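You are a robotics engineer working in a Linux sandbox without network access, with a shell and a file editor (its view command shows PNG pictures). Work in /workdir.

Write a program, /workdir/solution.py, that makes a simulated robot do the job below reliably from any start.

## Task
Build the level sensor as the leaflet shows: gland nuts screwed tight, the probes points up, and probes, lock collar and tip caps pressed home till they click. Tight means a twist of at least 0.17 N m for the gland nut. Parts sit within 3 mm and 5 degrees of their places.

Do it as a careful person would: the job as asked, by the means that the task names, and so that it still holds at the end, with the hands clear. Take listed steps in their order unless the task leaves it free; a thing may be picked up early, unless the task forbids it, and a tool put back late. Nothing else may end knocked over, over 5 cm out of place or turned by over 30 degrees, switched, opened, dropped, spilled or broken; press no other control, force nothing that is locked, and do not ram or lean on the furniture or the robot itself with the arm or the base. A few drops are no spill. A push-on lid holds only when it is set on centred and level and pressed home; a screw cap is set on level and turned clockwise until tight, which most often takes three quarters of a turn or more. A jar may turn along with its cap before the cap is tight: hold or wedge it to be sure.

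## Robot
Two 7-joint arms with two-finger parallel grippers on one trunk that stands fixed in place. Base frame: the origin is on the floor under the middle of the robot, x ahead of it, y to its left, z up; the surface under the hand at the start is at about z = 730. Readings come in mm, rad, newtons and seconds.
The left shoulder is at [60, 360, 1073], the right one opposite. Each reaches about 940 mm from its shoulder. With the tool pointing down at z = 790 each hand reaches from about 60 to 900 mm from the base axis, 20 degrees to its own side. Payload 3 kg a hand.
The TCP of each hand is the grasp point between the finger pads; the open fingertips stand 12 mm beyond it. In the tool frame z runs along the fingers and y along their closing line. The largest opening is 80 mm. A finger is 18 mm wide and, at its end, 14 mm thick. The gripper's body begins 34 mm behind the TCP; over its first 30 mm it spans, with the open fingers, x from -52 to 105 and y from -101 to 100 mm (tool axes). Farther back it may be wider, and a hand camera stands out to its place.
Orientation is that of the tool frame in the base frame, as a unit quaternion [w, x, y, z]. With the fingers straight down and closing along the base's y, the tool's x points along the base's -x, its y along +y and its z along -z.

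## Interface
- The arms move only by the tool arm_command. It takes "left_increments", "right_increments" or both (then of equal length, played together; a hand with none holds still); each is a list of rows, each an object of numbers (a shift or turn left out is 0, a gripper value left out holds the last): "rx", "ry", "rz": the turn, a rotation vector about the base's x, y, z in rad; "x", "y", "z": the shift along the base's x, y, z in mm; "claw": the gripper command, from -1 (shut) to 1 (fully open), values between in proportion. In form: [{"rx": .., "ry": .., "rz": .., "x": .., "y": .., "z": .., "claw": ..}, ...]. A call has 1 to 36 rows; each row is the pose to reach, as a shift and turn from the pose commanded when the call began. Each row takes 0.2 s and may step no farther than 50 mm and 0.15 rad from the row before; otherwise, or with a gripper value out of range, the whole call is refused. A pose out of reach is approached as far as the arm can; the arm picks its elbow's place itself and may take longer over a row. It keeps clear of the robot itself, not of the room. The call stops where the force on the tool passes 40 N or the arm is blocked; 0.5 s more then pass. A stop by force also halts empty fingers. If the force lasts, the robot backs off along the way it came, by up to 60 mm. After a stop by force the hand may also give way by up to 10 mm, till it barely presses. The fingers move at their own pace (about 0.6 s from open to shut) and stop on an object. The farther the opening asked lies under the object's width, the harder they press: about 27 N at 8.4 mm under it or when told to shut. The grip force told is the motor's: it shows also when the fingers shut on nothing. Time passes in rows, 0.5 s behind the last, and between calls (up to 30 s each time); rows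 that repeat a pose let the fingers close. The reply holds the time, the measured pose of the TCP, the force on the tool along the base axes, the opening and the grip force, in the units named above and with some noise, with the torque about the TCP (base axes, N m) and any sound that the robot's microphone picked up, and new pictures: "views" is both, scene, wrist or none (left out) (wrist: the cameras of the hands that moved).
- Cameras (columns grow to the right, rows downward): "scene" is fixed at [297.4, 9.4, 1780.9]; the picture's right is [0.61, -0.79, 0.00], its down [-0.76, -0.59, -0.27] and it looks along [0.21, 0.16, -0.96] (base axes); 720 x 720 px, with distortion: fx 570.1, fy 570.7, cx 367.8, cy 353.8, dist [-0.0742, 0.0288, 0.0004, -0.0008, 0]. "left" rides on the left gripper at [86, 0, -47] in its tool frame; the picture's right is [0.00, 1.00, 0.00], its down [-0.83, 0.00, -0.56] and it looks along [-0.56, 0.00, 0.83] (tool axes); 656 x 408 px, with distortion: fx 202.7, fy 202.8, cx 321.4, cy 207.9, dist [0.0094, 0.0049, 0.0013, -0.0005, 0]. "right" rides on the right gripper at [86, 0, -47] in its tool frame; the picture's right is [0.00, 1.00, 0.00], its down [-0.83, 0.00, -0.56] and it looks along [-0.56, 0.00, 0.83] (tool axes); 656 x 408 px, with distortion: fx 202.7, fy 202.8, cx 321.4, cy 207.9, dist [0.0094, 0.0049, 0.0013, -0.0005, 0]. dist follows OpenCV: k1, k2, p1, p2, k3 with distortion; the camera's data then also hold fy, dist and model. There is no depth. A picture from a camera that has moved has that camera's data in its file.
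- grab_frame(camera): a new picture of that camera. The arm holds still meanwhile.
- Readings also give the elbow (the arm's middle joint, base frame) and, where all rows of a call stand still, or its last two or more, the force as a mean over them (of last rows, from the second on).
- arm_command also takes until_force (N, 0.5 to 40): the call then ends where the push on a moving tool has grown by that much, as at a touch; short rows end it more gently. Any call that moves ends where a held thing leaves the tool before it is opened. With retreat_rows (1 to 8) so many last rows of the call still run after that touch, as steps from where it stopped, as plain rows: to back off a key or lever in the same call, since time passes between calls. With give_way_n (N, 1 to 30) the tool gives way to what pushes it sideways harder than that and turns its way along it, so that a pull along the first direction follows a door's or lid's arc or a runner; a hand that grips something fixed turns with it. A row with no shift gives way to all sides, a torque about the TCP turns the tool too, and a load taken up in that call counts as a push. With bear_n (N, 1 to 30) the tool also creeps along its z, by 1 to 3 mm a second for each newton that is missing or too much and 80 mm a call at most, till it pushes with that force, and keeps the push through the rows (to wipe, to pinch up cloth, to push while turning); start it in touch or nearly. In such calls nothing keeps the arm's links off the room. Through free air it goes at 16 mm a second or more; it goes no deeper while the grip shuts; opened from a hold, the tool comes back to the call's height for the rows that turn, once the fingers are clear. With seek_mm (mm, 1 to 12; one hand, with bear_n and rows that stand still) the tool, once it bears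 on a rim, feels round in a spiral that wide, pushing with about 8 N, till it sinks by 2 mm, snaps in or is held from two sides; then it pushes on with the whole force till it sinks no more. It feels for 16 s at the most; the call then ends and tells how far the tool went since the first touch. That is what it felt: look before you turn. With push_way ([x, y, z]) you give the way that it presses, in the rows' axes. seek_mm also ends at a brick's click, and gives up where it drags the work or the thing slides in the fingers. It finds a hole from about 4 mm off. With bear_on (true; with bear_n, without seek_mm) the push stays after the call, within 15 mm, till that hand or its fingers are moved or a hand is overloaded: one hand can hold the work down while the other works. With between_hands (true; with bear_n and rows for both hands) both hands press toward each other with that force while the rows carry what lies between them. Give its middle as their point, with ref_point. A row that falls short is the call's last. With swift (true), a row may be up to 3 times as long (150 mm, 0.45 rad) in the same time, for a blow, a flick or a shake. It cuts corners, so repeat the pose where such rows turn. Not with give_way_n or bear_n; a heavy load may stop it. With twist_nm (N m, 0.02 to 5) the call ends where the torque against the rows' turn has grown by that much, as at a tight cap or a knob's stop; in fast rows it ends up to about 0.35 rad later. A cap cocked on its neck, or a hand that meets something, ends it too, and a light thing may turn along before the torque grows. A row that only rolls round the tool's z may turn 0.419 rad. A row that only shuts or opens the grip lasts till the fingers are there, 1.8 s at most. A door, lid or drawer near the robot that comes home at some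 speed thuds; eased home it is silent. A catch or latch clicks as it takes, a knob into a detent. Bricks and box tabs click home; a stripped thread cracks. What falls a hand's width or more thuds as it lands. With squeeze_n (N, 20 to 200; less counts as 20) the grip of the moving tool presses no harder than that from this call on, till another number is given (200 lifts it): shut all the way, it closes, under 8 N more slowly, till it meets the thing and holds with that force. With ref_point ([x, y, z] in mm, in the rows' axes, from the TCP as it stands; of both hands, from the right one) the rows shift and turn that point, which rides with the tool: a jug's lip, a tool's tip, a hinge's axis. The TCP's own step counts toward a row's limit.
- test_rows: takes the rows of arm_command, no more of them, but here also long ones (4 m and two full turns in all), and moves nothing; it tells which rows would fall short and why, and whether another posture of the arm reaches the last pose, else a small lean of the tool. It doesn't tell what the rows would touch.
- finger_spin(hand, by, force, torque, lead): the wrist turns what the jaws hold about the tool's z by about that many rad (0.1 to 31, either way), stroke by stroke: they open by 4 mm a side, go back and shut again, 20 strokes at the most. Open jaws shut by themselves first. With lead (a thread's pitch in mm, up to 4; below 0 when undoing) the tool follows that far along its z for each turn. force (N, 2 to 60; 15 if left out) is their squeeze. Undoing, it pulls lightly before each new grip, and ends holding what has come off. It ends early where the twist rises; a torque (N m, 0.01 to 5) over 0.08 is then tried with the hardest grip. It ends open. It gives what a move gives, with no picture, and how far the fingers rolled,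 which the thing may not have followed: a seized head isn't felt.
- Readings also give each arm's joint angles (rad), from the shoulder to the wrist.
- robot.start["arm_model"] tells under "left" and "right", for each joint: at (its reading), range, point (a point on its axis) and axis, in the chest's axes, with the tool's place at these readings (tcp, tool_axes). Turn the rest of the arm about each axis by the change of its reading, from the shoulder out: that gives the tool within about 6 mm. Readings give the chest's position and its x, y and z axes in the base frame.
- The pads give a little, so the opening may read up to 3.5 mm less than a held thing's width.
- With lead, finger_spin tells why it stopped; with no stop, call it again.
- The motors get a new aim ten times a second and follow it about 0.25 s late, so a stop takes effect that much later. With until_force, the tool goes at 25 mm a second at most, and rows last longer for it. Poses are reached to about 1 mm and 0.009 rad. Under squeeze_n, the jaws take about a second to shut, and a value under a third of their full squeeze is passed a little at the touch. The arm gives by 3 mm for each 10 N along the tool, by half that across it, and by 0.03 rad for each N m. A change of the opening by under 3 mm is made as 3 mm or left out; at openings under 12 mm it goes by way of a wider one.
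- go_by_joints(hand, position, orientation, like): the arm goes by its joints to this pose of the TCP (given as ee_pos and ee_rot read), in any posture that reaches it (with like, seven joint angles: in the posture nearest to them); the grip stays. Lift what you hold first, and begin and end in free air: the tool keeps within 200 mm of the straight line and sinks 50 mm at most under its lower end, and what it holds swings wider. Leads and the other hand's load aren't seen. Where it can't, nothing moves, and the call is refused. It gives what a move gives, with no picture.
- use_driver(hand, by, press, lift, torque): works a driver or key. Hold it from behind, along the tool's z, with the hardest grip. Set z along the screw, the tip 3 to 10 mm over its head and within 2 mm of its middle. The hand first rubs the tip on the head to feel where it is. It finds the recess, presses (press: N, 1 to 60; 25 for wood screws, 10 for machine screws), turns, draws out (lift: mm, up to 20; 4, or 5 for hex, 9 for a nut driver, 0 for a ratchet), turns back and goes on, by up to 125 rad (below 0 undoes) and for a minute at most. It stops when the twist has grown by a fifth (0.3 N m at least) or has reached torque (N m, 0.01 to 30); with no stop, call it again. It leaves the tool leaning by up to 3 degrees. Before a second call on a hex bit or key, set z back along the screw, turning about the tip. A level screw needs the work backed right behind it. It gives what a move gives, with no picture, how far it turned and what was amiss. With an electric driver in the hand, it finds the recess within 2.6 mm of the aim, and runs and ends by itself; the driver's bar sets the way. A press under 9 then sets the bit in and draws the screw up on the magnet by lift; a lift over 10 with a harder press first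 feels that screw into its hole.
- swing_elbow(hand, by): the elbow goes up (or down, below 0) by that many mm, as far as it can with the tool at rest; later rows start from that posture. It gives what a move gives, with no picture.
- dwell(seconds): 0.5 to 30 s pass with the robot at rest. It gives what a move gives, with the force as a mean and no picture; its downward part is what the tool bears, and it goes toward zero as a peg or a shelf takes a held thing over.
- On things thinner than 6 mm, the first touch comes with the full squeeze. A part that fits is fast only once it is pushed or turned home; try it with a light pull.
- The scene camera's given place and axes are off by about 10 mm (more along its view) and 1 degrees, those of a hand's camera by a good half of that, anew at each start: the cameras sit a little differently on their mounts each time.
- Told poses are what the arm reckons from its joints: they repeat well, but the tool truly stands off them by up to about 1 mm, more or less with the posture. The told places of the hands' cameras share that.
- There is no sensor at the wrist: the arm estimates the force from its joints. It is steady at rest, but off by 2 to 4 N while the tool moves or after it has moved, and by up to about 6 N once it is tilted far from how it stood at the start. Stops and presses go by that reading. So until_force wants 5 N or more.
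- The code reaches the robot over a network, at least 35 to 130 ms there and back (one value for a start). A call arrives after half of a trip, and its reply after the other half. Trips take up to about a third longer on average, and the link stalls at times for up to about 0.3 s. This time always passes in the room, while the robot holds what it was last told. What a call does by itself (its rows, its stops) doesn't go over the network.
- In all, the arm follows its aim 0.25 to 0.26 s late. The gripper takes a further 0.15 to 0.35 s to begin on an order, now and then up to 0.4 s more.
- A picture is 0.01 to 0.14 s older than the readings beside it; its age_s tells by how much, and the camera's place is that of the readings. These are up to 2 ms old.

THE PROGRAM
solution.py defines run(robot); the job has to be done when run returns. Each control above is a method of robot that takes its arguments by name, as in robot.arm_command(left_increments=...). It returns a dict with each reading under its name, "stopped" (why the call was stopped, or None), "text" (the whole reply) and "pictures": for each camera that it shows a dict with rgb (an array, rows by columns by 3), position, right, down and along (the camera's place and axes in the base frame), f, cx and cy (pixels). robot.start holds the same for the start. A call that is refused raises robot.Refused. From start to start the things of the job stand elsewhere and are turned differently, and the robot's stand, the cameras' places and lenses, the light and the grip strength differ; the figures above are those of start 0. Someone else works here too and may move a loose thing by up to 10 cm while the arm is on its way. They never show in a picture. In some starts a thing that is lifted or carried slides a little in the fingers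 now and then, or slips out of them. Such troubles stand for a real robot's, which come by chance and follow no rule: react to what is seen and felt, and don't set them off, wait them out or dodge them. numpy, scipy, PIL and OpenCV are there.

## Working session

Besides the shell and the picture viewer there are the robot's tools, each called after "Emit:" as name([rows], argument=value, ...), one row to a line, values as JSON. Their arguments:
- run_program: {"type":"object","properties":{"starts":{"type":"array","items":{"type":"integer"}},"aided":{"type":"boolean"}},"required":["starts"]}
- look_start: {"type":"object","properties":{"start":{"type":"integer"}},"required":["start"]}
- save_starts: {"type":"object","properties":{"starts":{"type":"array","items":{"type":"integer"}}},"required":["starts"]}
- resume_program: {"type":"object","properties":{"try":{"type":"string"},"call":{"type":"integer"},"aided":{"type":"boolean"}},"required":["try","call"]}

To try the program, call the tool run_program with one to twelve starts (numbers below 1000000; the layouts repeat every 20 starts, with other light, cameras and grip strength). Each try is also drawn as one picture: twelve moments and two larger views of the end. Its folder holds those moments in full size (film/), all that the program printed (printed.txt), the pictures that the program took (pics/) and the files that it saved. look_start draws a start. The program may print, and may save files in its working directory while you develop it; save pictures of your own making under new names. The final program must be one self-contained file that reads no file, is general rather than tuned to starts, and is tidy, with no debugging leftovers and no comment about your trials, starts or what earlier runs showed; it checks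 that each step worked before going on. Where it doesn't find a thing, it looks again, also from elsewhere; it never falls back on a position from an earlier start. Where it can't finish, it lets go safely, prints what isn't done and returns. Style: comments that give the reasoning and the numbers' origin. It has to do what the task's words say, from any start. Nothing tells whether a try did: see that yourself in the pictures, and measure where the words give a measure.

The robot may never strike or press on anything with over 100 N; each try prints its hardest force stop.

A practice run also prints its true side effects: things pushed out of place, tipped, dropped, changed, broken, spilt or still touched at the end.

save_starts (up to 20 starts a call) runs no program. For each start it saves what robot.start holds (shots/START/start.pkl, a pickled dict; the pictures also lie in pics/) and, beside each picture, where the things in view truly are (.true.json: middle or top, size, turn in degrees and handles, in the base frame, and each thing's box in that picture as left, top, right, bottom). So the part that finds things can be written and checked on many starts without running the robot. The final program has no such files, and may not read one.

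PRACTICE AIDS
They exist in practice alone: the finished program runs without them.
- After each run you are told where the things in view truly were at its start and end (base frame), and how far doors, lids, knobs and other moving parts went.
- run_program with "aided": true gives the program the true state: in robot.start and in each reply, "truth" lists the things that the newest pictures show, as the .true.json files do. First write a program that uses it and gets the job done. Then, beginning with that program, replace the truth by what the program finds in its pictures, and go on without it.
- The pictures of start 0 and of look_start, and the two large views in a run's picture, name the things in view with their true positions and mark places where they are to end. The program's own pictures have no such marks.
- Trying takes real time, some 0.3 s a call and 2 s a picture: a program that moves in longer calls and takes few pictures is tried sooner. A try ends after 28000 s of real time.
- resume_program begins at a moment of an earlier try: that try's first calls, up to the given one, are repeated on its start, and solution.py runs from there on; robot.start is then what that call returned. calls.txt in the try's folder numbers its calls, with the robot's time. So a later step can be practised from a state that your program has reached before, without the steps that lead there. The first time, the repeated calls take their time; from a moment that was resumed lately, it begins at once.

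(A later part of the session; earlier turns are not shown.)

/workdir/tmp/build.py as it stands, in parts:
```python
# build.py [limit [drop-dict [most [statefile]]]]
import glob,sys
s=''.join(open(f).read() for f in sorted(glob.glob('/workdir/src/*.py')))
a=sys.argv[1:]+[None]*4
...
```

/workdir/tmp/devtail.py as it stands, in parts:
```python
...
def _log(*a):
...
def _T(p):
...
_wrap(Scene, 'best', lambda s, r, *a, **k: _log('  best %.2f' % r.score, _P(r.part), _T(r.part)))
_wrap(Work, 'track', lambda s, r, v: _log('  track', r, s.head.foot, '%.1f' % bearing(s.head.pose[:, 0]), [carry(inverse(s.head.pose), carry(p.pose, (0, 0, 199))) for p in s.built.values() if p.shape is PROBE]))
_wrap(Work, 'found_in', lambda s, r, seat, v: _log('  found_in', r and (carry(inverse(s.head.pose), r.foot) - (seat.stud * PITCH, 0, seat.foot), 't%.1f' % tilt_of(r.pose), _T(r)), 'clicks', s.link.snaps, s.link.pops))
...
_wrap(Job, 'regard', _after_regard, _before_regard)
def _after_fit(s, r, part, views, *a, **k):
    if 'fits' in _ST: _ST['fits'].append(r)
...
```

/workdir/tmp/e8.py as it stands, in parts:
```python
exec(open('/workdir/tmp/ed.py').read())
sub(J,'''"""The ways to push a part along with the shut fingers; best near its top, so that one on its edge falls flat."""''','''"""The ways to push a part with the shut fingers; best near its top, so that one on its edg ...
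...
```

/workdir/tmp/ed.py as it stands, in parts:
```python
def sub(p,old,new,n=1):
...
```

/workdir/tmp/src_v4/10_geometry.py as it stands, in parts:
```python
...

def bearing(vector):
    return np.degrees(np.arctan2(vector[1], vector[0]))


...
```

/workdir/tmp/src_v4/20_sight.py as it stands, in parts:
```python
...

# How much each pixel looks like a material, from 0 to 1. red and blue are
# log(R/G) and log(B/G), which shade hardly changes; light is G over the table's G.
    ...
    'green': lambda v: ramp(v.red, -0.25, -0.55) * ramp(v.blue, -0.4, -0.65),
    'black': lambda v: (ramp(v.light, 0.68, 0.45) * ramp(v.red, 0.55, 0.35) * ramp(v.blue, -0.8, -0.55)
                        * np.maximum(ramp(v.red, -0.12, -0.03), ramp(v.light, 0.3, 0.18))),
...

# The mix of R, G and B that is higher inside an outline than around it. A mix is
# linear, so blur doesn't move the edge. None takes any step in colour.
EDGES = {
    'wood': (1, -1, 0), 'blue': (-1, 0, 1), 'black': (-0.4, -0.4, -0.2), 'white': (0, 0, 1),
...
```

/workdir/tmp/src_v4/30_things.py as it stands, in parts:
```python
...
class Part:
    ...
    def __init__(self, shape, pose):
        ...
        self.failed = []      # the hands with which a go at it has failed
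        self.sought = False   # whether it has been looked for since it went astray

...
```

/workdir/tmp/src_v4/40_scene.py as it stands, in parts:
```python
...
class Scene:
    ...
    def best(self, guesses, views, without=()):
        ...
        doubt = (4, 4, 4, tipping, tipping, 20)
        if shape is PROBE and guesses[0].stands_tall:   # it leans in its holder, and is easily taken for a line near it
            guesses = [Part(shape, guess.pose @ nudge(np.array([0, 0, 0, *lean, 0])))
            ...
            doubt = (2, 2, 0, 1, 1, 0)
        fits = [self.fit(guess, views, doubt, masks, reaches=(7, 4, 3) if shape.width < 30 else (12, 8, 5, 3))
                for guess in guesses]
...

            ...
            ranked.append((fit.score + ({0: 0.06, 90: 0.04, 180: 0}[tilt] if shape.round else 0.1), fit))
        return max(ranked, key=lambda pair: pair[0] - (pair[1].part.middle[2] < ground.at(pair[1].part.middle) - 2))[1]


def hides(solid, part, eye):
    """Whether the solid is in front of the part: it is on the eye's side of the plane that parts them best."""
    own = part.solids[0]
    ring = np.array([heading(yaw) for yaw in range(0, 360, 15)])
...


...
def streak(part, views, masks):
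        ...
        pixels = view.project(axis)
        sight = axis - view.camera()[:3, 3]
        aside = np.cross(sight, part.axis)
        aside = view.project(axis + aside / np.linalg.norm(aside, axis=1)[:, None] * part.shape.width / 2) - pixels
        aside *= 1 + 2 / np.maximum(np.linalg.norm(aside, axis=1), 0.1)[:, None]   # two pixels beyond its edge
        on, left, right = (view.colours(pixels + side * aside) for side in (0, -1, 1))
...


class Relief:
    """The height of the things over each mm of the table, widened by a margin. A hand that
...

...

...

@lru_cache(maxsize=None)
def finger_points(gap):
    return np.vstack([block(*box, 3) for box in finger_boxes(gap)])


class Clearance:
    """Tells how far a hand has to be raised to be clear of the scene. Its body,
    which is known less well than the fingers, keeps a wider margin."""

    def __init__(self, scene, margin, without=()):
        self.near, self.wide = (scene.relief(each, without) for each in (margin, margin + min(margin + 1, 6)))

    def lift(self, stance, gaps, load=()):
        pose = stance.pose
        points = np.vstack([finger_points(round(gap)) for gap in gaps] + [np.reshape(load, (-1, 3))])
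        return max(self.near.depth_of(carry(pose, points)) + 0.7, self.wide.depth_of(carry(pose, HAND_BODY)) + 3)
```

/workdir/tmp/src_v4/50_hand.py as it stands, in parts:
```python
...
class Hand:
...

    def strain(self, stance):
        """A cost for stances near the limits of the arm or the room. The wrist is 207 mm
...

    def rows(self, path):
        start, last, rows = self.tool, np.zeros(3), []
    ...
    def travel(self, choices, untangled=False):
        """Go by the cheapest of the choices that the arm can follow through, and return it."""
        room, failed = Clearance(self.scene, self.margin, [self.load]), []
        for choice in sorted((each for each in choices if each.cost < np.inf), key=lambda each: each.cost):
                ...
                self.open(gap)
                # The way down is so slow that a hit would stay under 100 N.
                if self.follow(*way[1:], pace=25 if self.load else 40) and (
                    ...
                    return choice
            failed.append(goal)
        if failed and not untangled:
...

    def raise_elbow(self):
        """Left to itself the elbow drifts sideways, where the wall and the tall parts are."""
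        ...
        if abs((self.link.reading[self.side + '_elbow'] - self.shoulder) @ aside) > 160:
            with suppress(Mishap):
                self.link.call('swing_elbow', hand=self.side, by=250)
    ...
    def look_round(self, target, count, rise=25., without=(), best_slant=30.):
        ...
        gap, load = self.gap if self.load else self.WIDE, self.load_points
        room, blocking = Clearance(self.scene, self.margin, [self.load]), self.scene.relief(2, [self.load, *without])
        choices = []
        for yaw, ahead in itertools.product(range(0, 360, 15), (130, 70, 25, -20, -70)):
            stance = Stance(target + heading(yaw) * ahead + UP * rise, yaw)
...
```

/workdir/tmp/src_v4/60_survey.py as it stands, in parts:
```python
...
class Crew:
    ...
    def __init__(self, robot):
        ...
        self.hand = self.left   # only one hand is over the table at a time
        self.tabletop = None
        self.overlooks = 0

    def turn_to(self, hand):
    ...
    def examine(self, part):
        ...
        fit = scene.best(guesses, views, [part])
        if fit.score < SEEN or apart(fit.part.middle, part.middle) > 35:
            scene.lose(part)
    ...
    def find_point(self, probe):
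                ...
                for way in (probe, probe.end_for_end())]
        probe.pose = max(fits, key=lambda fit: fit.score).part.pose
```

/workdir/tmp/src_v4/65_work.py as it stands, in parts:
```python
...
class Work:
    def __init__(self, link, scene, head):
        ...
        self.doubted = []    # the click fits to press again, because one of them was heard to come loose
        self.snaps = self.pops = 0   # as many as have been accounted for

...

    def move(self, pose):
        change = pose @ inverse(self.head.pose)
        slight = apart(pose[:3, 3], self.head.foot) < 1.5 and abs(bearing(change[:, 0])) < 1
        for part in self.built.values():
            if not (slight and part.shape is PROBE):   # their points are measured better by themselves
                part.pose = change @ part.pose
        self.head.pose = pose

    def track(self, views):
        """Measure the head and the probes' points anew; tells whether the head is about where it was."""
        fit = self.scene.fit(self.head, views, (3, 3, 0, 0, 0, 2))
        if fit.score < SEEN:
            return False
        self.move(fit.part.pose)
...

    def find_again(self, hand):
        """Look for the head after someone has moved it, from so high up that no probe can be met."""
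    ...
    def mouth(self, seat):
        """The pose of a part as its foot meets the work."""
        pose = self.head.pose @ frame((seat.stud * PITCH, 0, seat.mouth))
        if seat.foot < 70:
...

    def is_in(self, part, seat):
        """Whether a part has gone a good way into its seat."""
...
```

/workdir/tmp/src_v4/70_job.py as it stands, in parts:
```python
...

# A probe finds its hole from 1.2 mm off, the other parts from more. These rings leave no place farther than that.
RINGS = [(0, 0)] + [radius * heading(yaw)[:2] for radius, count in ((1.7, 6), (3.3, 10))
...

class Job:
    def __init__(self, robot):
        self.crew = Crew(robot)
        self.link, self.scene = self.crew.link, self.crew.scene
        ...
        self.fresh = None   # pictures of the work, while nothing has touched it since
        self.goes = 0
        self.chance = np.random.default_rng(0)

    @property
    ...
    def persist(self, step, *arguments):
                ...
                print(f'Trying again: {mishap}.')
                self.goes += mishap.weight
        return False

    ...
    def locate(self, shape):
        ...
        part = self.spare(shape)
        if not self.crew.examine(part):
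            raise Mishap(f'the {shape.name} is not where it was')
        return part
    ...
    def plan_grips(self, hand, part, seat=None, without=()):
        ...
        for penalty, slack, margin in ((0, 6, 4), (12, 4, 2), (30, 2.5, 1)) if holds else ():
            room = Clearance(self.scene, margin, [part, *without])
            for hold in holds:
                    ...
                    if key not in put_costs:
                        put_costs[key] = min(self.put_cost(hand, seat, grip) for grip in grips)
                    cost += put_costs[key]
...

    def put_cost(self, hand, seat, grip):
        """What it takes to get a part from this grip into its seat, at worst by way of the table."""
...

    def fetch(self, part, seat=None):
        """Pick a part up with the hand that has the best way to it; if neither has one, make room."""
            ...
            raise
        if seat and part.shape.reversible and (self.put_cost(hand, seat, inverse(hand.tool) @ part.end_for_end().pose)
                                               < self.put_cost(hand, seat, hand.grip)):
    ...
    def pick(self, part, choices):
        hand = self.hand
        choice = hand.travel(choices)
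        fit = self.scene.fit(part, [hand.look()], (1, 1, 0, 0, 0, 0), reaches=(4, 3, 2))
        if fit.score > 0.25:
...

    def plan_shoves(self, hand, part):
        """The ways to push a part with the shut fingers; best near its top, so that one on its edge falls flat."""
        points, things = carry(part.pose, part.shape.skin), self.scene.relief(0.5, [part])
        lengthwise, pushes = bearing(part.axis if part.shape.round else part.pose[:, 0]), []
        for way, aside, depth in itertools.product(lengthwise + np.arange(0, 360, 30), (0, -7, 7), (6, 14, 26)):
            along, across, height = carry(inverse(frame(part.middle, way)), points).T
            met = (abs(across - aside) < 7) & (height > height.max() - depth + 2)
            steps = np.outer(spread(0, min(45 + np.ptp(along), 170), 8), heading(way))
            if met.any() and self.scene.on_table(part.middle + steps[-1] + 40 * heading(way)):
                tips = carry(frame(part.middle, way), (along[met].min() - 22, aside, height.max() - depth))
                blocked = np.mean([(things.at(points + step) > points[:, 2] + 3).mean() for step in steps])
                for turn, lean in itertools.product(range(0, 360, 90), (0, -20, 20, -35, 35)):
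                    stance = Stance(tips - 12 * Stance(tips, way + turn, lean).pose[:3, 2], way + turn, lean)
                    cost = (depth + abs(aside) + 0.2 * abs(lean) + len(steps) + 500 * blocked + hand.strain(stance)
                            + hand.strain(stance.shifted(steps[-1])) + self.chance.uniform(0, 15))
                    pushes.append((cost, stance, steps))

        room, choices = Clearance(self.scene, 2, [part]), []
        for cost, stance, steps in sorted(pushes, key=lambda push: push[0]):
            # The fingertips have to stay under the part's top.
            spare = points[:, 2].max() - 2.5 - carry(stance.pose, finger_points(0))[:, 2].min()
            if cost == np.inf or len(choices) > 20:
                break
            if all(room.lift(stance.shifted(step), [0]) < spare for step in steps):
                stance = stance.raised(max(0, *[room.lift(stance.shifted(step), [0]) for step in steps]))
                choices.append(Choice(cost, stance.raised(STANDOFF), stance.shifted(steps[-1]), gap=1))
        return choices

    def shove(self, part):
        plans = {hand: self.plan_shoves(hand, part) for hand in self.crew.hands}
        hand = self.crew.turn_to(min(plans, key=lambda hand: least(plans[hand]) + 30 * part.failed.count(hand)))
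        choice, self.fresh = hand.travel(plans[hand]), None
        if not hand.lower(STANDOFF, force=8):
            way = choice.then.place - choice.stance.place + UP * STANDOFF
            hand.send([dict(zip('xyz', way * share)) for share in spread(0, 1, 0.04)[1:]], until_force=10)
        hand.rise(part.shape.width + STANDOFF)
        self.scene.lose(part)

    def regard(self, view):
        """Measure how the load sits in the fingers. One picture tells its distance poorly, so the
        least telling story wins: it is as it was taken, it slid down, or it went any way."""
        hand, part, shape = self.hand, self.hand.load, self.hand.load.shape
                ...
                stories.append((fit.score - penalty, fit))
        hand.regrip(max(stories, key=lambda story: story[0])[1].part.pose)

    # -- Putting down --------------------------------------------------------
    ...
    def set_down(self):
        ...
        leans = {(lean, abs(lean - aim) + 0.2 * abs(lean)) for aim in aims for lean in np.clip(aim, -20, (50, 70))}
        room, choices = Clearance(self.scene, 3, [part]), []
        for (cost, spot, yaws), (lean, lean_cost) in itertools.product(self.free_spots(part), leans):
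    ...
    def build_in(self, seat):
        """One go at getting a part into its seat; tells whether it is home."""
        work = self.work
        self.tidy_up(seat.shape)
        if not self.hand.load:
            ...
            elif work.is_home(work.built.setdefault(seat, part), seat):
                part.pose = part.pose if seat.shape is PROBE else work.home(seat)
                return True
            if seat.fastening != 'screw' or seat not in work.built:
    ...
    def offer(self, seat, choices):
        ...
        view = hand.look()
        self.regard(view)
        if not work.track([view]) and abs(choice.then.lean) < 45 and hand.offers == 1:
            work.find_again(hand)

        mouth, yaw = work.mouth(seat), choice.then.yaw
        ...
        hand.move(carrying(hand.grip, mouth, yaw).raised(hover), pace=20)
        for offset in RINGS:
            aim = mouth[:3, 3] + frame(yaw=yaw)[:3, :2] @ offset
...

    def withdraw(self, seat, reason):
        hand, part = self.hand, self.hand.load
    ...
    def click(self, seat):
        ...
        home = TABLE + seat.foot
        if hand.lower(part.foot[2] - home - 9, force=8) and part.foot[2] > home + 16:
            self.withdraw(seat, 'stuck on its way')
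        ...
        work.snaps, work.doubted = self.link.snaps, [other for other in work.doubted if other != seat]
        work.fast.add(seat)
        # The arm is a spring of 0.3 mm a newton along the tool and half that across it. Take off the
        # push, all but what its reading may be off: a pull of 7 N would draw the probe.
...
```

```bash
cd /workdir; cat > tmp/e1.py <<'E'
exec(open('/workdir/tmp/ed.py').read())
# ---- sight
between(I,"    'black': lambda v:","}\n\n# The mix","    'black': black,\n")
sub(I,"# How much each pixel looks like a material",'''def black(view):
    """Dark and colourless. Wood in the hand's shadow comes close to that, but is no darker than what is round it."""
    shade = view.light / cv2.morphologyEx(view.light, cv2.MORPH_CLOSE, np.ones((21, 21)))
    not_table = np.maximum(ramp(view.red, -0.12, -0.03), ramp(view.light, 0.3, 0.18))
    not_wood = np.maximum(ramp(view.blue, -0.4, -0.28), ramp(shade, 0.75, 0.55))
    dull = ramp(view.red, 0.55, 0.35) * ramp(view.blue, -0.8, -0.55)
    return ramp(view.light, 0.68, 0.45) * dull * not_table * not_wood


# How much each pixel looks like a material''')
# ---- things
sub(T,"        self.sought = False   # whether","        self.detours = 0      # how often it has been put down on its way\n        self.sought = False   # whether")
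# ---- scene
between(S,"        if shape is PROBE and guesses[0].stands_tall:","        fits = [self.fit(guess, views, doubt, masks, reaches=(7",
'''        if shape is PROBE and guesses[0].stands_tall:   # holder and head keep it upright; lines near it mislead
            guesses = [Part(shape, frame(guess.middle + (x, y, -shape.height / 2)))
                       for guess in guesses for x, y in itertools.product((0, -2.5, 2.5), repeat=2)]
            doubt = (2, 2, 0, 0, 0, 0)
''')
between(S,"        return max(ranked, key=lambda pair: pair[0] -","\n\ndef hides",
'''        thinnest = min(shape.width, shape.height)
        sunk = [fit for _, fit in ranked if fit.part.middle[2] - thinnest / 2 < ground.at(fit.part.middle) - 2]
        return max(ranked, key=lambda pair: pair[0] - any(pair[1] is fit for fit in sunk))[1]
''')
sub(S,"class Relief:",'''def by_its_ends(probe, views, masks):
    """Shift a fallen probe lengthwise, and turn it end for end if need be, till the width that the views show
    along it falls off as it should: at once at the foot, over 7.5 mm at the point. The score is about 1."""
    along, shifts = np.arange(-50, 250, 0.5), np.arange(-40, 40.1, 0.5)
    axis, merits = carry(probe.pose, np.outer(along, UP)), np.zeros((2, len(shifts)))
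    for view, mask in zip(views, masks):
        eye = view.camera()[:3, 3]
        aside = unit(np.cross(axis - eye, probe.axis))
        pixels = view.project(axis[:, None] + spread(-6, 6, 0.25)[:, None] * aside[:, None])
        pale = view.colours(pixels)[..., ::2].min(2)
        width = ramp(pale - np.maximum(pale[:, :4].mean(1), pale[:, -4:].mean(1))[:, None], 12, 60).sum(1) / 4
        for turned_round, (end, inward) in itertools.product((0, 1), ((0, 1), (PROBE.height, -1))):
            depth = inward * (along - end - shifts[:, None])
            window = (sample(mask, pixels).min(1) > 0) & (np.abs(depth - 5) < 11)
            model = window * np.interp(depth, (-0.5, 0.5, 7.5), (0, 1 if (end > 0) == turned_round else 0.3, 1))
            explained, flat = ((each @ width) ** 2 / ((each ** 2).sum(1) + 1e-9) for each in (model, 1. * window))
            sharpness = min(120 / np.linalg.norm(carry(probe.pose, UP * end) - eye), 1) ** 2
            merits[turned_round] += sharpness * (explained - flat) / (window @ width ** 2 + 15)
    turned_round, index = np.unravel_index(np.argmax(merits), merits.shape)
    moved = Part(PROBE, probe.pose @ frame(UP * shifts[index]))
    return Fit(moved.end_for_end() if turned_round else moved, merits.max())


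class Relief:''')
sub(G,"def bearing(vector):",'''def unit(vectors):
    return vectors / (np.linalg.norm(vectors, axis=-1, keepdims=True) + 1e-9)


def bearing(vector):''')
sub(S,'''        sight = axis - view.camera()[:3, 3]
        aside = np.cross(sight, part.axis)
        aside = view.project(axis + aside / np.linalg.norm(aside, axis=1)[:, None] * part.shape.width / 2) - pixels
''','''        aside = unit(np.cross(axis - view.camera()[:3, 3], part.axis))
        aside = view.project(axis + aside * part.shape.width / 2) - pixels
''')
s=open(S).read(); s=s[:s.index("class Clearance:")]+'''class Clearance:
    """Tells how far a hand has to be raised to be clear of the scene. Its body, which is known less
    well than the fingers, keeps a wider margin, and the arm, which picks its own posture, the widest."""

    def __init__(self, scene, margin, without=(), hand=None):
        self.near, self.wide = (scene.relief(each, without) for each in (margin, margin + min(margin + 1, 6)))
        self.hand, self.widest = hand, hand and scene.relief(min(10 + 8 * margin, 100), without)

    def lift(self, stance, gaps, load=()):
        pose = stance.pose
        points = np.vstack([finger_points(round(gap)) for gap in gaps] + [np.reshape(load, (-1, 3))])
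        return max(self.near.depth_of(carry(pose, points)) + 0.7, self.wide.depth_of(carry(pose, HAND_BODY)) + 3,
                   self.widest.depth_of(self.hand.forearm_points(stance)) + 12 if self.hand else -np.inf)

'''
open(S,'w').write(s)
# ---- hand
between(H,"    def strain(self, stance):","    def rows(self, path):",'''    def posture(self, stance):
        """With the elbow up: the wrist's place from the shoulder, the axis that it rolls about and the one that it
        bends about. It is 207 mm behind the TCP and 88 mm aside; upper arm and forearm are 327 and 393 mm long."""
        along = stance.pose[:3, 2]
        behind = stance.place - 207 * along - self.shoulder
        aside = outward = unit(behind - (behind @ along) * along)
        for _ in range(2):
            wrist = behind - 88 * aside
            span = np.linalg.norm(wrist)
            dip = np.arccos(wrist[2] / span) + np.arccos(np.clip((span ** 2 + 393 ** 2 - 327 ** 2) / 786 / span, -1, 1))
            forearm = frame(yaw=bearing(wrist), tilt=np.degrees(dip) + 12)[:3, 2]   # the elbow is set off by 12 degrees
            aside = unit(forearm - (forearm @ along) * along) * np.sign(forearm @ outward)
        return wrist, forearm, np.cross(aside, along)

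    def forearm_points(self, stance):
        """The wrist is a drum 110 mm thick; the forearm comes to it on the side toward the other arm."""
        wrist, forearm, hinge = self.posture(stance)
        axes = np.array([forearm, np.cross(hinge, forearm), -self.leftward * hinge])
        return self.shoulder + wrist + FOREARM @ axes

    def strain(self, stance):
        """A cost for stances near the limits of the arm or the room."""
        wrist, forearm, _ = self.posture(stance)
        pose, span, twist = stance.pose, np.linalg.norm(wrist), abs(self.twist(stance))
        if not 200 < span < self.SPAN or twist > 150 or not self.scene.within_room(carry(pose, HAND_CORNERS)):
            return np.inf
        # The wrist bends only one way from straight: down and toward the robot.
        bend = np.cross(forearm, pose[:3, 2]) @ heading(bearing(wrist) + 90)
        return (0.5 * max(span - self.SPAN + 25, 0) + 0.02 * twist + 0.2 * max(twist - 120, 0)
                + 100 * max(0.1 - bend, 0))

''')
sub(S,"\n\n\n@lru_cache(maxsize=None)","\nFOREARM = np.vstack([rod(55, spread(-60, 130, 24), (-back, 0)) for back in (0, 70, 140)])\n\n\n@lru_cache(maxsize=None)")
sub(H,"room, failed = Clearance(self.scene, self.margin, [self.load]), []","room, failed = Clearance(self.scene, self.margin, [self.load], self), []")
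between(H,"                # The way down is so slow","            failed.append(goal)",'''                if self.follow(*way[1:], pace=25 if self.load else 40):
                    self.raise_elbow(30 if room.lift(goal, [gap]) > 0 else 160)
                    # The way down is so slow that a hit would stay under 100 N.
                    if way[-1].place[2] < goal.place[2] + 0.5 or self.follow(goal, pace=14):
                        return choice
''')
between(H,"    def raise_elbow(self):","            with suppress",'''    def raise_elbow(self, allowed):
        """Left to itself the elbow drifts sideways, where the wall and the tall parts are."""
        aside = heading(bearing(carry(self.tool, (0, 0, -207)) - self.shoulder) + 90)
        if abs((self.link.reading[self.side + '_elbow'] - self.shoulder) @ aside) > allowed:
''')
sub(H,"        room, blocking = Clearance(self.scene, self.margin, [self.load]), self.scene.relief(2, [self.load, *without])\n        choices = []\n",
"        room = Clearance(self.scene, self.margin, [self.load], self)\n        blocking, choices = self.scene.relief(2, [self.load, *without]), []\n")
# ---- survey
between(V,"        if fit.score < SEEN or apart(fit.part.middle, part.middle) > 35:","\n\n\n" if False else "        probe.pose = max(fits","XXX")
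s=open(V).read(); s=s[:s.index("XXX")]+'''        moved = apart(fit.part.middle, part.middle)
        there = fit.score > SEEN * (0.75 if moved < 2 else 1) and moved < 35
        if there and shape is PROBE and not fit.part.stands_tall:
            part.pose = fit.part.pose
            for z in (0, PROBE.height):
                views += hand.look_round(carry(part.pose, UP * z), 2, 35, [part])
            fit = by_its_ends(part, views, scene.masks(part, views, [part]))
            there = fit.score > SEEN
        if not there:
            scene.lose(part)
            return False
        part.pose, self.measured = fit.part.pose, part
        return True


'''
open(V,'w').write(s)
sub(V,"        self.tabletop = None\n","        self.tabletop = None\n        self.measured = None    # the part last examined, while no hand has gone for it\n")
# ---- work
between(W,"    def move(self, pose):","    def find_again",'''    def move(self, pose):
        change = pose @ inverse(self.head.pose)
        for part in self.parts:
            part.pose = change @ part.pose

    def track(self, views):
        """Tell whether the head is about where it was. One view is enough for that, but it takes two to measure it."""
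        fit = self.scene.fit(self.head, views, (3, 3, 0, 0, 0, 2))
        if fit.score > SEEN and len(views) > 1:
            self.move(fit.part.pose)
        return fit.score > SEEN * (1 if len(views) > 1 else 0.6)

''')
between(W,"        pose = self.head.pose @ frame((seat.stud * PITCH, 0, seat.mouth))","    def is_in",'''        return self.head.pose @ frame((seat.stud * PITCH, 0, seat.mouth))

    def home(self, seat):
        return self.head.pose @ frame((seat.stud * PITCH, 0, seat.foot))

''')
sub(W,"        self.snaps = self.pops = 0   # as many as have been accounted for","        self.pops = 0        # as many as have been accounted for")
# ---- job
between(J,"# A probe finds its hole from","\n\nclass Job",'''
def next_try(misses, reach, doubt):
    """The offset that is likeliest to be within `reach` of a hole which is expected
    within `doubt` of zero, now that these offsets have missed it."""
    chart = Chart((0, 0), 8, 0.25)
    odds = (1 + ((chart.xy / doubt) ** 2).sum(2) / 4) ** -3.5
    for miss in misses:
        odds *= ramp(np.linalg.norm(chart.xy - miss, axis=2), 0.6 * reach, 1.1 * reach) + 0.05
    return chart.peaks(lambda _: cv2.GaussianBlur(odds, (0, 0), reach / 2 / chart.step), [0], 1)[0][1]
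''')
sub(J,"        self.goes = 0\n        self.chance","        self.goes = 0\n        self.snaps = 0      # how many clicks had been heard when this go began\n        self.chance")
sub(J,"                self.goes += mishap.weight\n","                self.goes, self.fresh = self.goes + mishap.weight, None\n")
sub(J,"        if not self.crew.examine(part):\n            raise Mishap(f'the {shape.name} is not where it was')","        if part is not self.crew.measured and not self.crew.examine(part):\n            raise Mishap(f'the {shape.name} is not where it was')")
sub(J,"            room = Clearance(self.scene, margin, [part, *without])","            room = Clearance(self.scene, margin, [part, *without], hand)")
sub(J,"put_costs[key] = min(self.put_cost(hand, seat, grip) for grip in grips)","put_costs[key] = min(self.put_cost(hand, part, seat, grip) for grip in grips)")
between(J,"    def put_cost(","    def fetch",'''    def put_cost(self, hand, part, seat, grip):
        """What it takes to get a part from this grip into its seat, at worst by way of the table."""
        lean = upright_lean(grip)
        detour = 80 + 20 * part.detours + abs(lean - np.clip(lean, -20, 50))
        return min(least(self.plan_puts(hand, seat, grip, step=30)), detour)

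''')
between(J,"        if seat and part.shape.reversible and (","        choice = hand.travel(choices)\n        fit",'''        if seat and part.shape.reversible:
            hand.regrip(min((part.pose, part.end_for_end().pose),
                            key=lambda pose: self.put_cost(hand, part, seat, inverse(hand.tool) @ pose)))

    def pick(self, part, choices):
        hand, self.crew.measured = self.hand, None
''')
between(J,"    def plan_shoves(","    def shove(",'''    def plan_shoves(self, hand, part):
        """The ways to push a part toward the open with the shut fingers; best near its top, so that one
        on its edge falls flat. A long one may also be pushed round by one of its ends."""
        points, things = carry(part.pose, part.shape.skin), self.scene.relief(0.5, [part])
        tabletop, room = self.crew.tabletop, Clearance(self.scene, 2, [part], hand)
        edge, upright = tabletop.room([part])
        openness = 0.3 * np.minimum(upright, 150) + 0.5 * np.minimum(edge, 40)
        lengthwise, pushes = bearing(part.axis if part.shape.round else part.pose[:, 0]), []
        for way, share, depth in itertools.product(lengthwise + np.arange(0, 360, 30), (0, -0.4, 0.4), (7, 14, 26)):
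            along, across, height = carry(inverse(frame(part.middle, way)), points).T
            aside = share * np.ptp(across)
            met = (abs(across - aside) < 7) & (height > height.max() - depth + 2)
            if met.any() and depth < np.ptp(height) + 7:
                tips = carry(frame(part.middle, way), (along[met].min() - 20, aside, height.max() - depth))
                for turn, lean in itertools.product(range(0, 360, 90), (0, -20, 20, -35, 35)):
                    stance = Stance(tips - 12 * Stance(tips, way + turn, lean).pose[:3, 2], way + turn, lean)
                    cost = depth + 30 * abs(share) + 0.2 * abs(lean) + hand.strain(stance) + self.chance.uniform(0, 15)
                    pushes.append((cost, stance, heading(way), share))

        choices = []
        for cost, stance, way, share in sorted(pushes, key=lambda push: push[0]):
            if cost == np.inf or len(choices) > 40:
                break
            # The fingertips have to stay under the part's top. They reach it after some 8 mm.
            spare = points[:, 2].max() - 2.5 - carry(stance.pose, finger_points(0))[:, 2].min()
            lift = 0
            for length in range(0, 60 if share else 130, 8):
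                lift, moved = max(lift, room.lift(stance.shifted(length * way), [0])), max(length - 8, 0) * way
                blocked = (things.at(points + moved) > points[:, 2] + 3).mean() * (1 - 2 * abs(share))
                if lift > spare or blocked > 0.1 or not self.scene.on_table(part.middle + moved + 40 * way):
                    break
                if length >= 32 and length % 16 == 0:
                    end = stance.raised(lift).shifted(length * way)
                    gain = openness.flat[np.argmin(tabletop.distance(part.middle + moved))] + 0.3 * min(length, 60)
                    choices.append(Choice(cost + hand.strain(end) + 300 * blocked - gain,
                                          stance.raised(lift + STANDOFF), end, gap=1))
        return choices

''')
sub(J,"        choice, self.fresh = hand.travel(plans[hand]), None\n","        choice, self.crew.measured = hand.travel(plans[hand]), None\n")
sub(J,"        hand.regrip(max(stories, key=lambda story: story[0])[1].part.pose)\n",
'''        fit = max(stories, key=lambda story: story[0])[1]
        hand.regrip(fit.part.pose)
        return fit.score
''')
sub(J,'''least telling story wins: it is as it was taken, it slid down, or it went any way."""''','''least telling story wins: it is as it was taken, it slid down, or it went any way. Returns its score."""''')
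between(J,"        room, choices = Clearance(self.scene, 3, [part]), []","        hand.travel(choices)\n        hand.lower(STANDOFF + 8",'''        room, choices = Clearance(self.scene, 3, [part], hand), []
        for (cost, spot, yaws), (lean, lean_cost) in itertools.product(self.free_spots(part), leans):
            for yaw in yaws:
                turned_so = Stance(np.zeros(3), yaw, lean).pose @ hand.grip
                points = carry(turned_so, shape.solids[0][0])
                stance = Stance(spot - (*points.mean(0)[:2], points[:, 2].min()), yaw, lean)
                lift = max(room.lift(stance, [hand.gap + 9], hand.load_points), 0)
                awkward = self.chance.uniform(0, 1 + 10 * part.detours)
                if shape.round and tilt_of(turned_so) > 45:   # it is best taken up again leaning in from its top
                    again = Stance(spot + turned_so[:3, 2] * shape.height / 3, bearing(turned_so[:, 2]), 48)
                    awkward += min(hand.strain(again) + 100 * (room.lift(again.raised(25), [20]) > 0), 100)
                if lift < 8:
                    choices.append(Choice(cost + 3 * lean_cost + lift + hand.strain(stance) + awkward,
                                          stance.raised(lift + STANDOFF), stance.raised(lift)))
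        part.detours += 1
''')
sub(J,"        work = self.work\n        self.tidy_up(seat.shape)","        work, self.snaps = self.work, self.link.snaps\n        self.tidy_up(seat.shape)")
sub(J,"                part.pose = part.pose if seat.shape is PROBE else work.home(seat)\n","                part.pose = work.home(seat)\n")
sub(J,'''        self.regard(view)
        if not work.track([view]) and abs(choice.then.lean) < 45 and hand.offers == 1:
            work.find_again(hand)
''','''        if self.regard(view) < 0.3 and part.shape is PROBE:
            hand.offers = PATIENCE
            raise Mishap('the probe hangs askew in the fingers')
        if not work.track([view]) and abs(choice.then.lean) < 45 and hand.offers == 1:
            work.find_again(hand)
''')
between(J,"        for offset in RINGS:","    def withdraw",'''        # A probe finds its hole from 1.2 mm off, the other parts from 1.8. Pads and
        # camera fix the foot better sideways than in the direction of the view.
        reach, doubt, tries = (1.2, (1.8, 0.9), 24) if part.shape is PROBE else (1.8, (1.5, 1.1), 9)
        target, misses = frame(mouth[:3, 3], yaw), []
        while len(misses) < tries:
            aim = carry(target, (*next_try(misses, reach, doubt), 0))
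            hand.settle(lambda: aim + UP * hover - part.foot)
            misses.append(carry(inverse(target), part.foot)[:2])
            hand.lower(hover + depth + 2, force=6, pace=2)
            if part.foot[2] < aim[2] - depth + 1.5:
                return
            if part.foot[2] > aim[2] + 1:   # nothing is there to touch: the part has slid down in the fingers
                hand.regrip(frame(UP * (aim[2] - part.foot[2])) @ part.pose)
            hover = HOVER
            hand.rise(aim[2] + hover + 1.5 - part.foot[2])
        self.withdraw(seat, 'did not go in')

''')
between(J,"        if hand.lower(part.foot[2] - home - 9, force=8)","        work.fast.add(seat)\n        # The arm",'''        stuck = hand.lower(part.foot[2] - home - 9, force=8) and part.foot[2] > home + 16
        for force in (18, 23, 28):   # the fits take at 10 to 20 N
            if self.link.snaps == self.snaps and not stuck:
                hand.lower(max(part.foot[2] - home, 0) + 8, force=max(force - hand.push + idle, 5), pace=1.5)
        if self.link.snaps == self.snaps and seat not in work.fast:
            self.withdraw(seat, 'did not click')
        work.doubted = [other for other in work.doubted if other != seat]
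''')
sub(D,"s.head.foot, '%.1f' % bearing(s.head.pose[:, 0]), [carry(inverse(s.head.pose), carry(p.pose, (0, 0, 199))) for p in s.built.values() if p.shape is PROBE]))","s.head.foot, '%.1f' % bearing(s.head.pose[:, 0])))")
sub(D,"def _after_fit(",'''_bie = by_its_ends
def by_its_ends(p, *a):
    r = _bie(p, *a); _log('  ends %.2f' % r.score, _P(r.part), _T(r.part), 'flip' * int(r.part.axis @ p.axis < 0)); return r
def _after_fit(''')
E
python tmp/e1.py && python tmp/build.py && awk 'length>120' src/*.py; sed -n '/def examine/,$p' src/60_survey.py
```

```text
2085 lines
    def examine(self, part):
        """Measure from close by how a part lies. Tells whether it is there; if not, it counts as astray."""
        shape, scene, hand = part.shape, self.scene, self.turn_to(self.hand_for(part.middle))
        top = part.middle + UP * part.stands_tall * (shape.height / 2 - 40)
        extent = np.ptp(part.solids[0][:, :2], axis=0).max()
        views = hand.look_round(top, 3 if shape.round else 2, 25 + 30 * part.stands_tall + extent / 3, [part])
        guesses = [part] + sum(scene.spots(shape, part.middle, 30, views, 1, [part]) if shape.small else [], [])
        fit = scene.best(guesses, views, [part])
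        moved = apart(fit.part.middle, part.middle)
        there = fit.score > SEEN * (0.75 if moved < 2 else 1) and moved < 35
        if there and shape is PROBE and not fit.part.stands_tall:
            part.pose = fit.part.pose
            for z in (0, PROBE.height):
                views += hand.look_round(carry(part.pose, UP * z), 2, 35, [part])
            fit = by_its_ends(part, views, scene.masks(part, views, [part]))
            there = fit.score > SEEN
        if not there:
            scene.lose(part)
            return False
        part.pose, self.measured = fit.part.pose, part
        return True
```

```bash
cd /workdir && wc -l src/*.py && cat tmp/dev.py
```

```text
     9 src/00_head.py
   124 src/10_geometry.py
   247 src/20_sight.py
   155 src/30_things.py
   324 src/40_scene.py
   302 src/50_hand.py
   234 src/60_survey.py
    95 src/65_work.py
    81 src/68_holds.py
   513 src/70_job.py
  2084 total
import glob,json,pickle,sys,time
from PIL import Image
import os
for _f in sorted(glob.glob('/workdir/src/*.py')): exec(compile(open(_f).read(),_f,'exec'))
np.set_printoptions(suppress=True,precision=2,linewidth=170)
DIRS=sorted(glob.glob('/workdir/runs/011_*'))
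def toolof(r,h):
    q=r[h+'_ee_rot']; return pose_of(r[h+'_ee_pos'],Rotation.from_quat([*q[1:],q[0]]).as_matrix())
def load(f,lens,h):
    d=pickle.load(open(f,'rb')); return View(d[0],lens,toolof(d[1],h),d[1][h+'_finger_gap'])
def lensof(f): return Lens(pickle.load(open(f,'rb'))[0])
def draw(v,pieces,size=400,pad=10,img=None,box=None):
    allp=np.vstack(pieces);lo=np.maximum(allp.min(0)-pad,0).astype(int);hi=np.minimum(allp.max(0)+pad,[655,407]).astype(int)
    if box is not None: lo,hi=np.array(box[:2]),np.array(box[2:])
    if (hi<=lo+2).any(): return np.zeros((10,10,3),np.uint8)
    sc=size/max(hi-lo); src=v.rgb if img is None else img
    if src.ndim==2: src=np.dstack([src*255.]*3)
    im=cv2.resize(src[lo[1]:hi[1],lo[0]:hi[0]].astype(np.float32),None,fx=sc,fy=sc,interpolation=cv2.INTER_CUBIC).clip(0,255).astype(np.uint8)
    for p in pieces:
        h=cv2.convexHull((((np.clip(p,-2000,2000)-lo+.5)*sc-.5)*16).astype(np.int32));cv2.polylines(im,[h],True,(255,0,255),1,cv2.LINE_AA,4)
    return np.ascontiguousarray(im[::-1,::-1])
def label(im,t): cv2.putText(im,str(t),(2,11),0,.4,(0,255,255),1); return im
def sheet(ims,cols,f='a.png'):
    ims=[np.dstack([(i*255).clip(0,255).astype(np.uint8)]*3) if i.ndim==2 else i for i in ims]
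    H=max(i.shape[0] for i in ims);W=max(i.shape[1] for i in ims)
    ims=[np.pad(i,((0,H-i.shape[0]),(0,W-i.shape[1]),(0,0))) for i in ims]
    while len(ims)%cols: ims.append(np.zeros_like(ims[0]))
    Image.fromarray(np.vstack([np.hstack(ims[i:i+cols]) for i in range(0,len(ims),cols)])).save('/workdir/tmp/'+f)
def truth(d,n): return [t for t in json.load(open(d+'/truth.json')) if n in t['name']]
SHAPES={s.name:s for s in (HEAD,GASKET,PLATE,SPACER,NUT,PROBE,COLLAR,CAP,LEAFLET,ROD_BOARD,SLEEVE_BOARD,*SLEEVES.values())}
def lv(run,n):
    d=pickle.load(open(glob.glob('/workdir/runs/%s*'%run)[0]+'/v%03d.pkl'%n,'rb'))
    if d['picture']['rgb'].ndim<3: d['picture']['rgb']=cv2.imdecode(d['picture']['rgb'],1)
    L=Lens(d['picture']); L.gain=d['gain']; L.mount=d['mount']; v=View(d['picture'],L,d['tool'],d['gap']); v.d=d
    sc=Scene(); ps=[Part(SHAPES[n],p) for n,p in d['parts']]; sc.boards,sc.parts=ps[:2],ps[2:]; v.scene=sc; sc.table=d.get('table',sc.table)
    v.load=d['load'] and min((p for p in sc.parts if p.shape.name==d['load'][0]),key=lambda p:np.abs(p.pose-d['load'][1]).sum())
    return v
def ov(v,parts,size=400,pad=12,img=None,box=None):
    return draw(v,[v.project(carry(p.pose,pts)) for p in parts for pts,_ in p.outlines_from(v)],size,pad,img,box)
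def raw(v,parts,size=400,pad=12,img=None):
    allp=np.vstack([v.project(s) for p in parts for s in p.solids]);lo=np.maximum(allp.min(0)-pad,0).astype(int);hi=np.minimum(allp.max(0)+pad,[655,407]).astype(int)
    return draw(v,[np.array([[-99,-99],[-98,-99],[-99,-98.]])],size,pad,img,(*lo,*hi))
def named(v,n): return [p for p in v.scene.parts if n in p.shape.name]
def tru(v,n): return [t for t in v.d['truth'] if n in t['name']]
class FakeRobot:
    class Refused(Exception): pass
    def __init__(s): s.start=pickle.load(open('/workdir/shots/0/start.pkl','rb'))
    def test_rows(s,**k): return {'text':''}
def fakejob(v):
    j=Job(FakeRobot()); j.scene.boards,j.scene.parts=v.scene.boards,v.scene.parts; j.work=Work(j.link,j.scene,named(v,'head')[0]); j.crew.hand=j.crew.hands[v.d['side']=='right']
    for h in j.crew.hands: h.margin=12
    j.scene.table=v.d.get('table',np.array([[250.,-400],[1100,850]]))
    for seat in SEATS:
        try: hm=j.work.home(seat)
        except Exception: break
        for p in j.scene.parts:
            if p.shape is seat.shape and np.linalg.norm(p.foot-hm[:3,3])<6: j.work.built[seat]=p
    j.rooms=[Clearance(j.scene,m) for m in (1.5,4)]; return j
def setpose(j,h,tool,gap=None):
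    j.link.reading=dict(j.link.reading); q=Rotation.from_matrix(tool[:3,:3]).as_quat()
    j.link.reading[h.side+'_ee_pos']=tool[:3,3]; j.link.reading[h.side+'_ee_rot']=[q[3],*q[:3]]
    if gap is not None: j.link.reading[h.side+'_finger_gap']=gap
AM=pickle.load(open('/workdir/shots/0/start.pkl','rb'))['arm_model']
def fk(side,q):
    m=AM[side]; T=np.eye(4); pts=[]; axs=[]
    for a,p,ax,qq in zip(m['at'],m['point'],m['axis'],q):
        p=np.array(p); ax=np.array(ax); pts.append(carry(T,p)+(0,0,1073)); axs.append(T[:3,:3]@ax)
        R=Rotation.from_rotvec(ax*(qq-a)).as_matrix(); T=T@pose_of(p-R@p,R)
    return np.array(pts),np.array(axs),carry(T,m['tcp'])+(0,0,1073)
```

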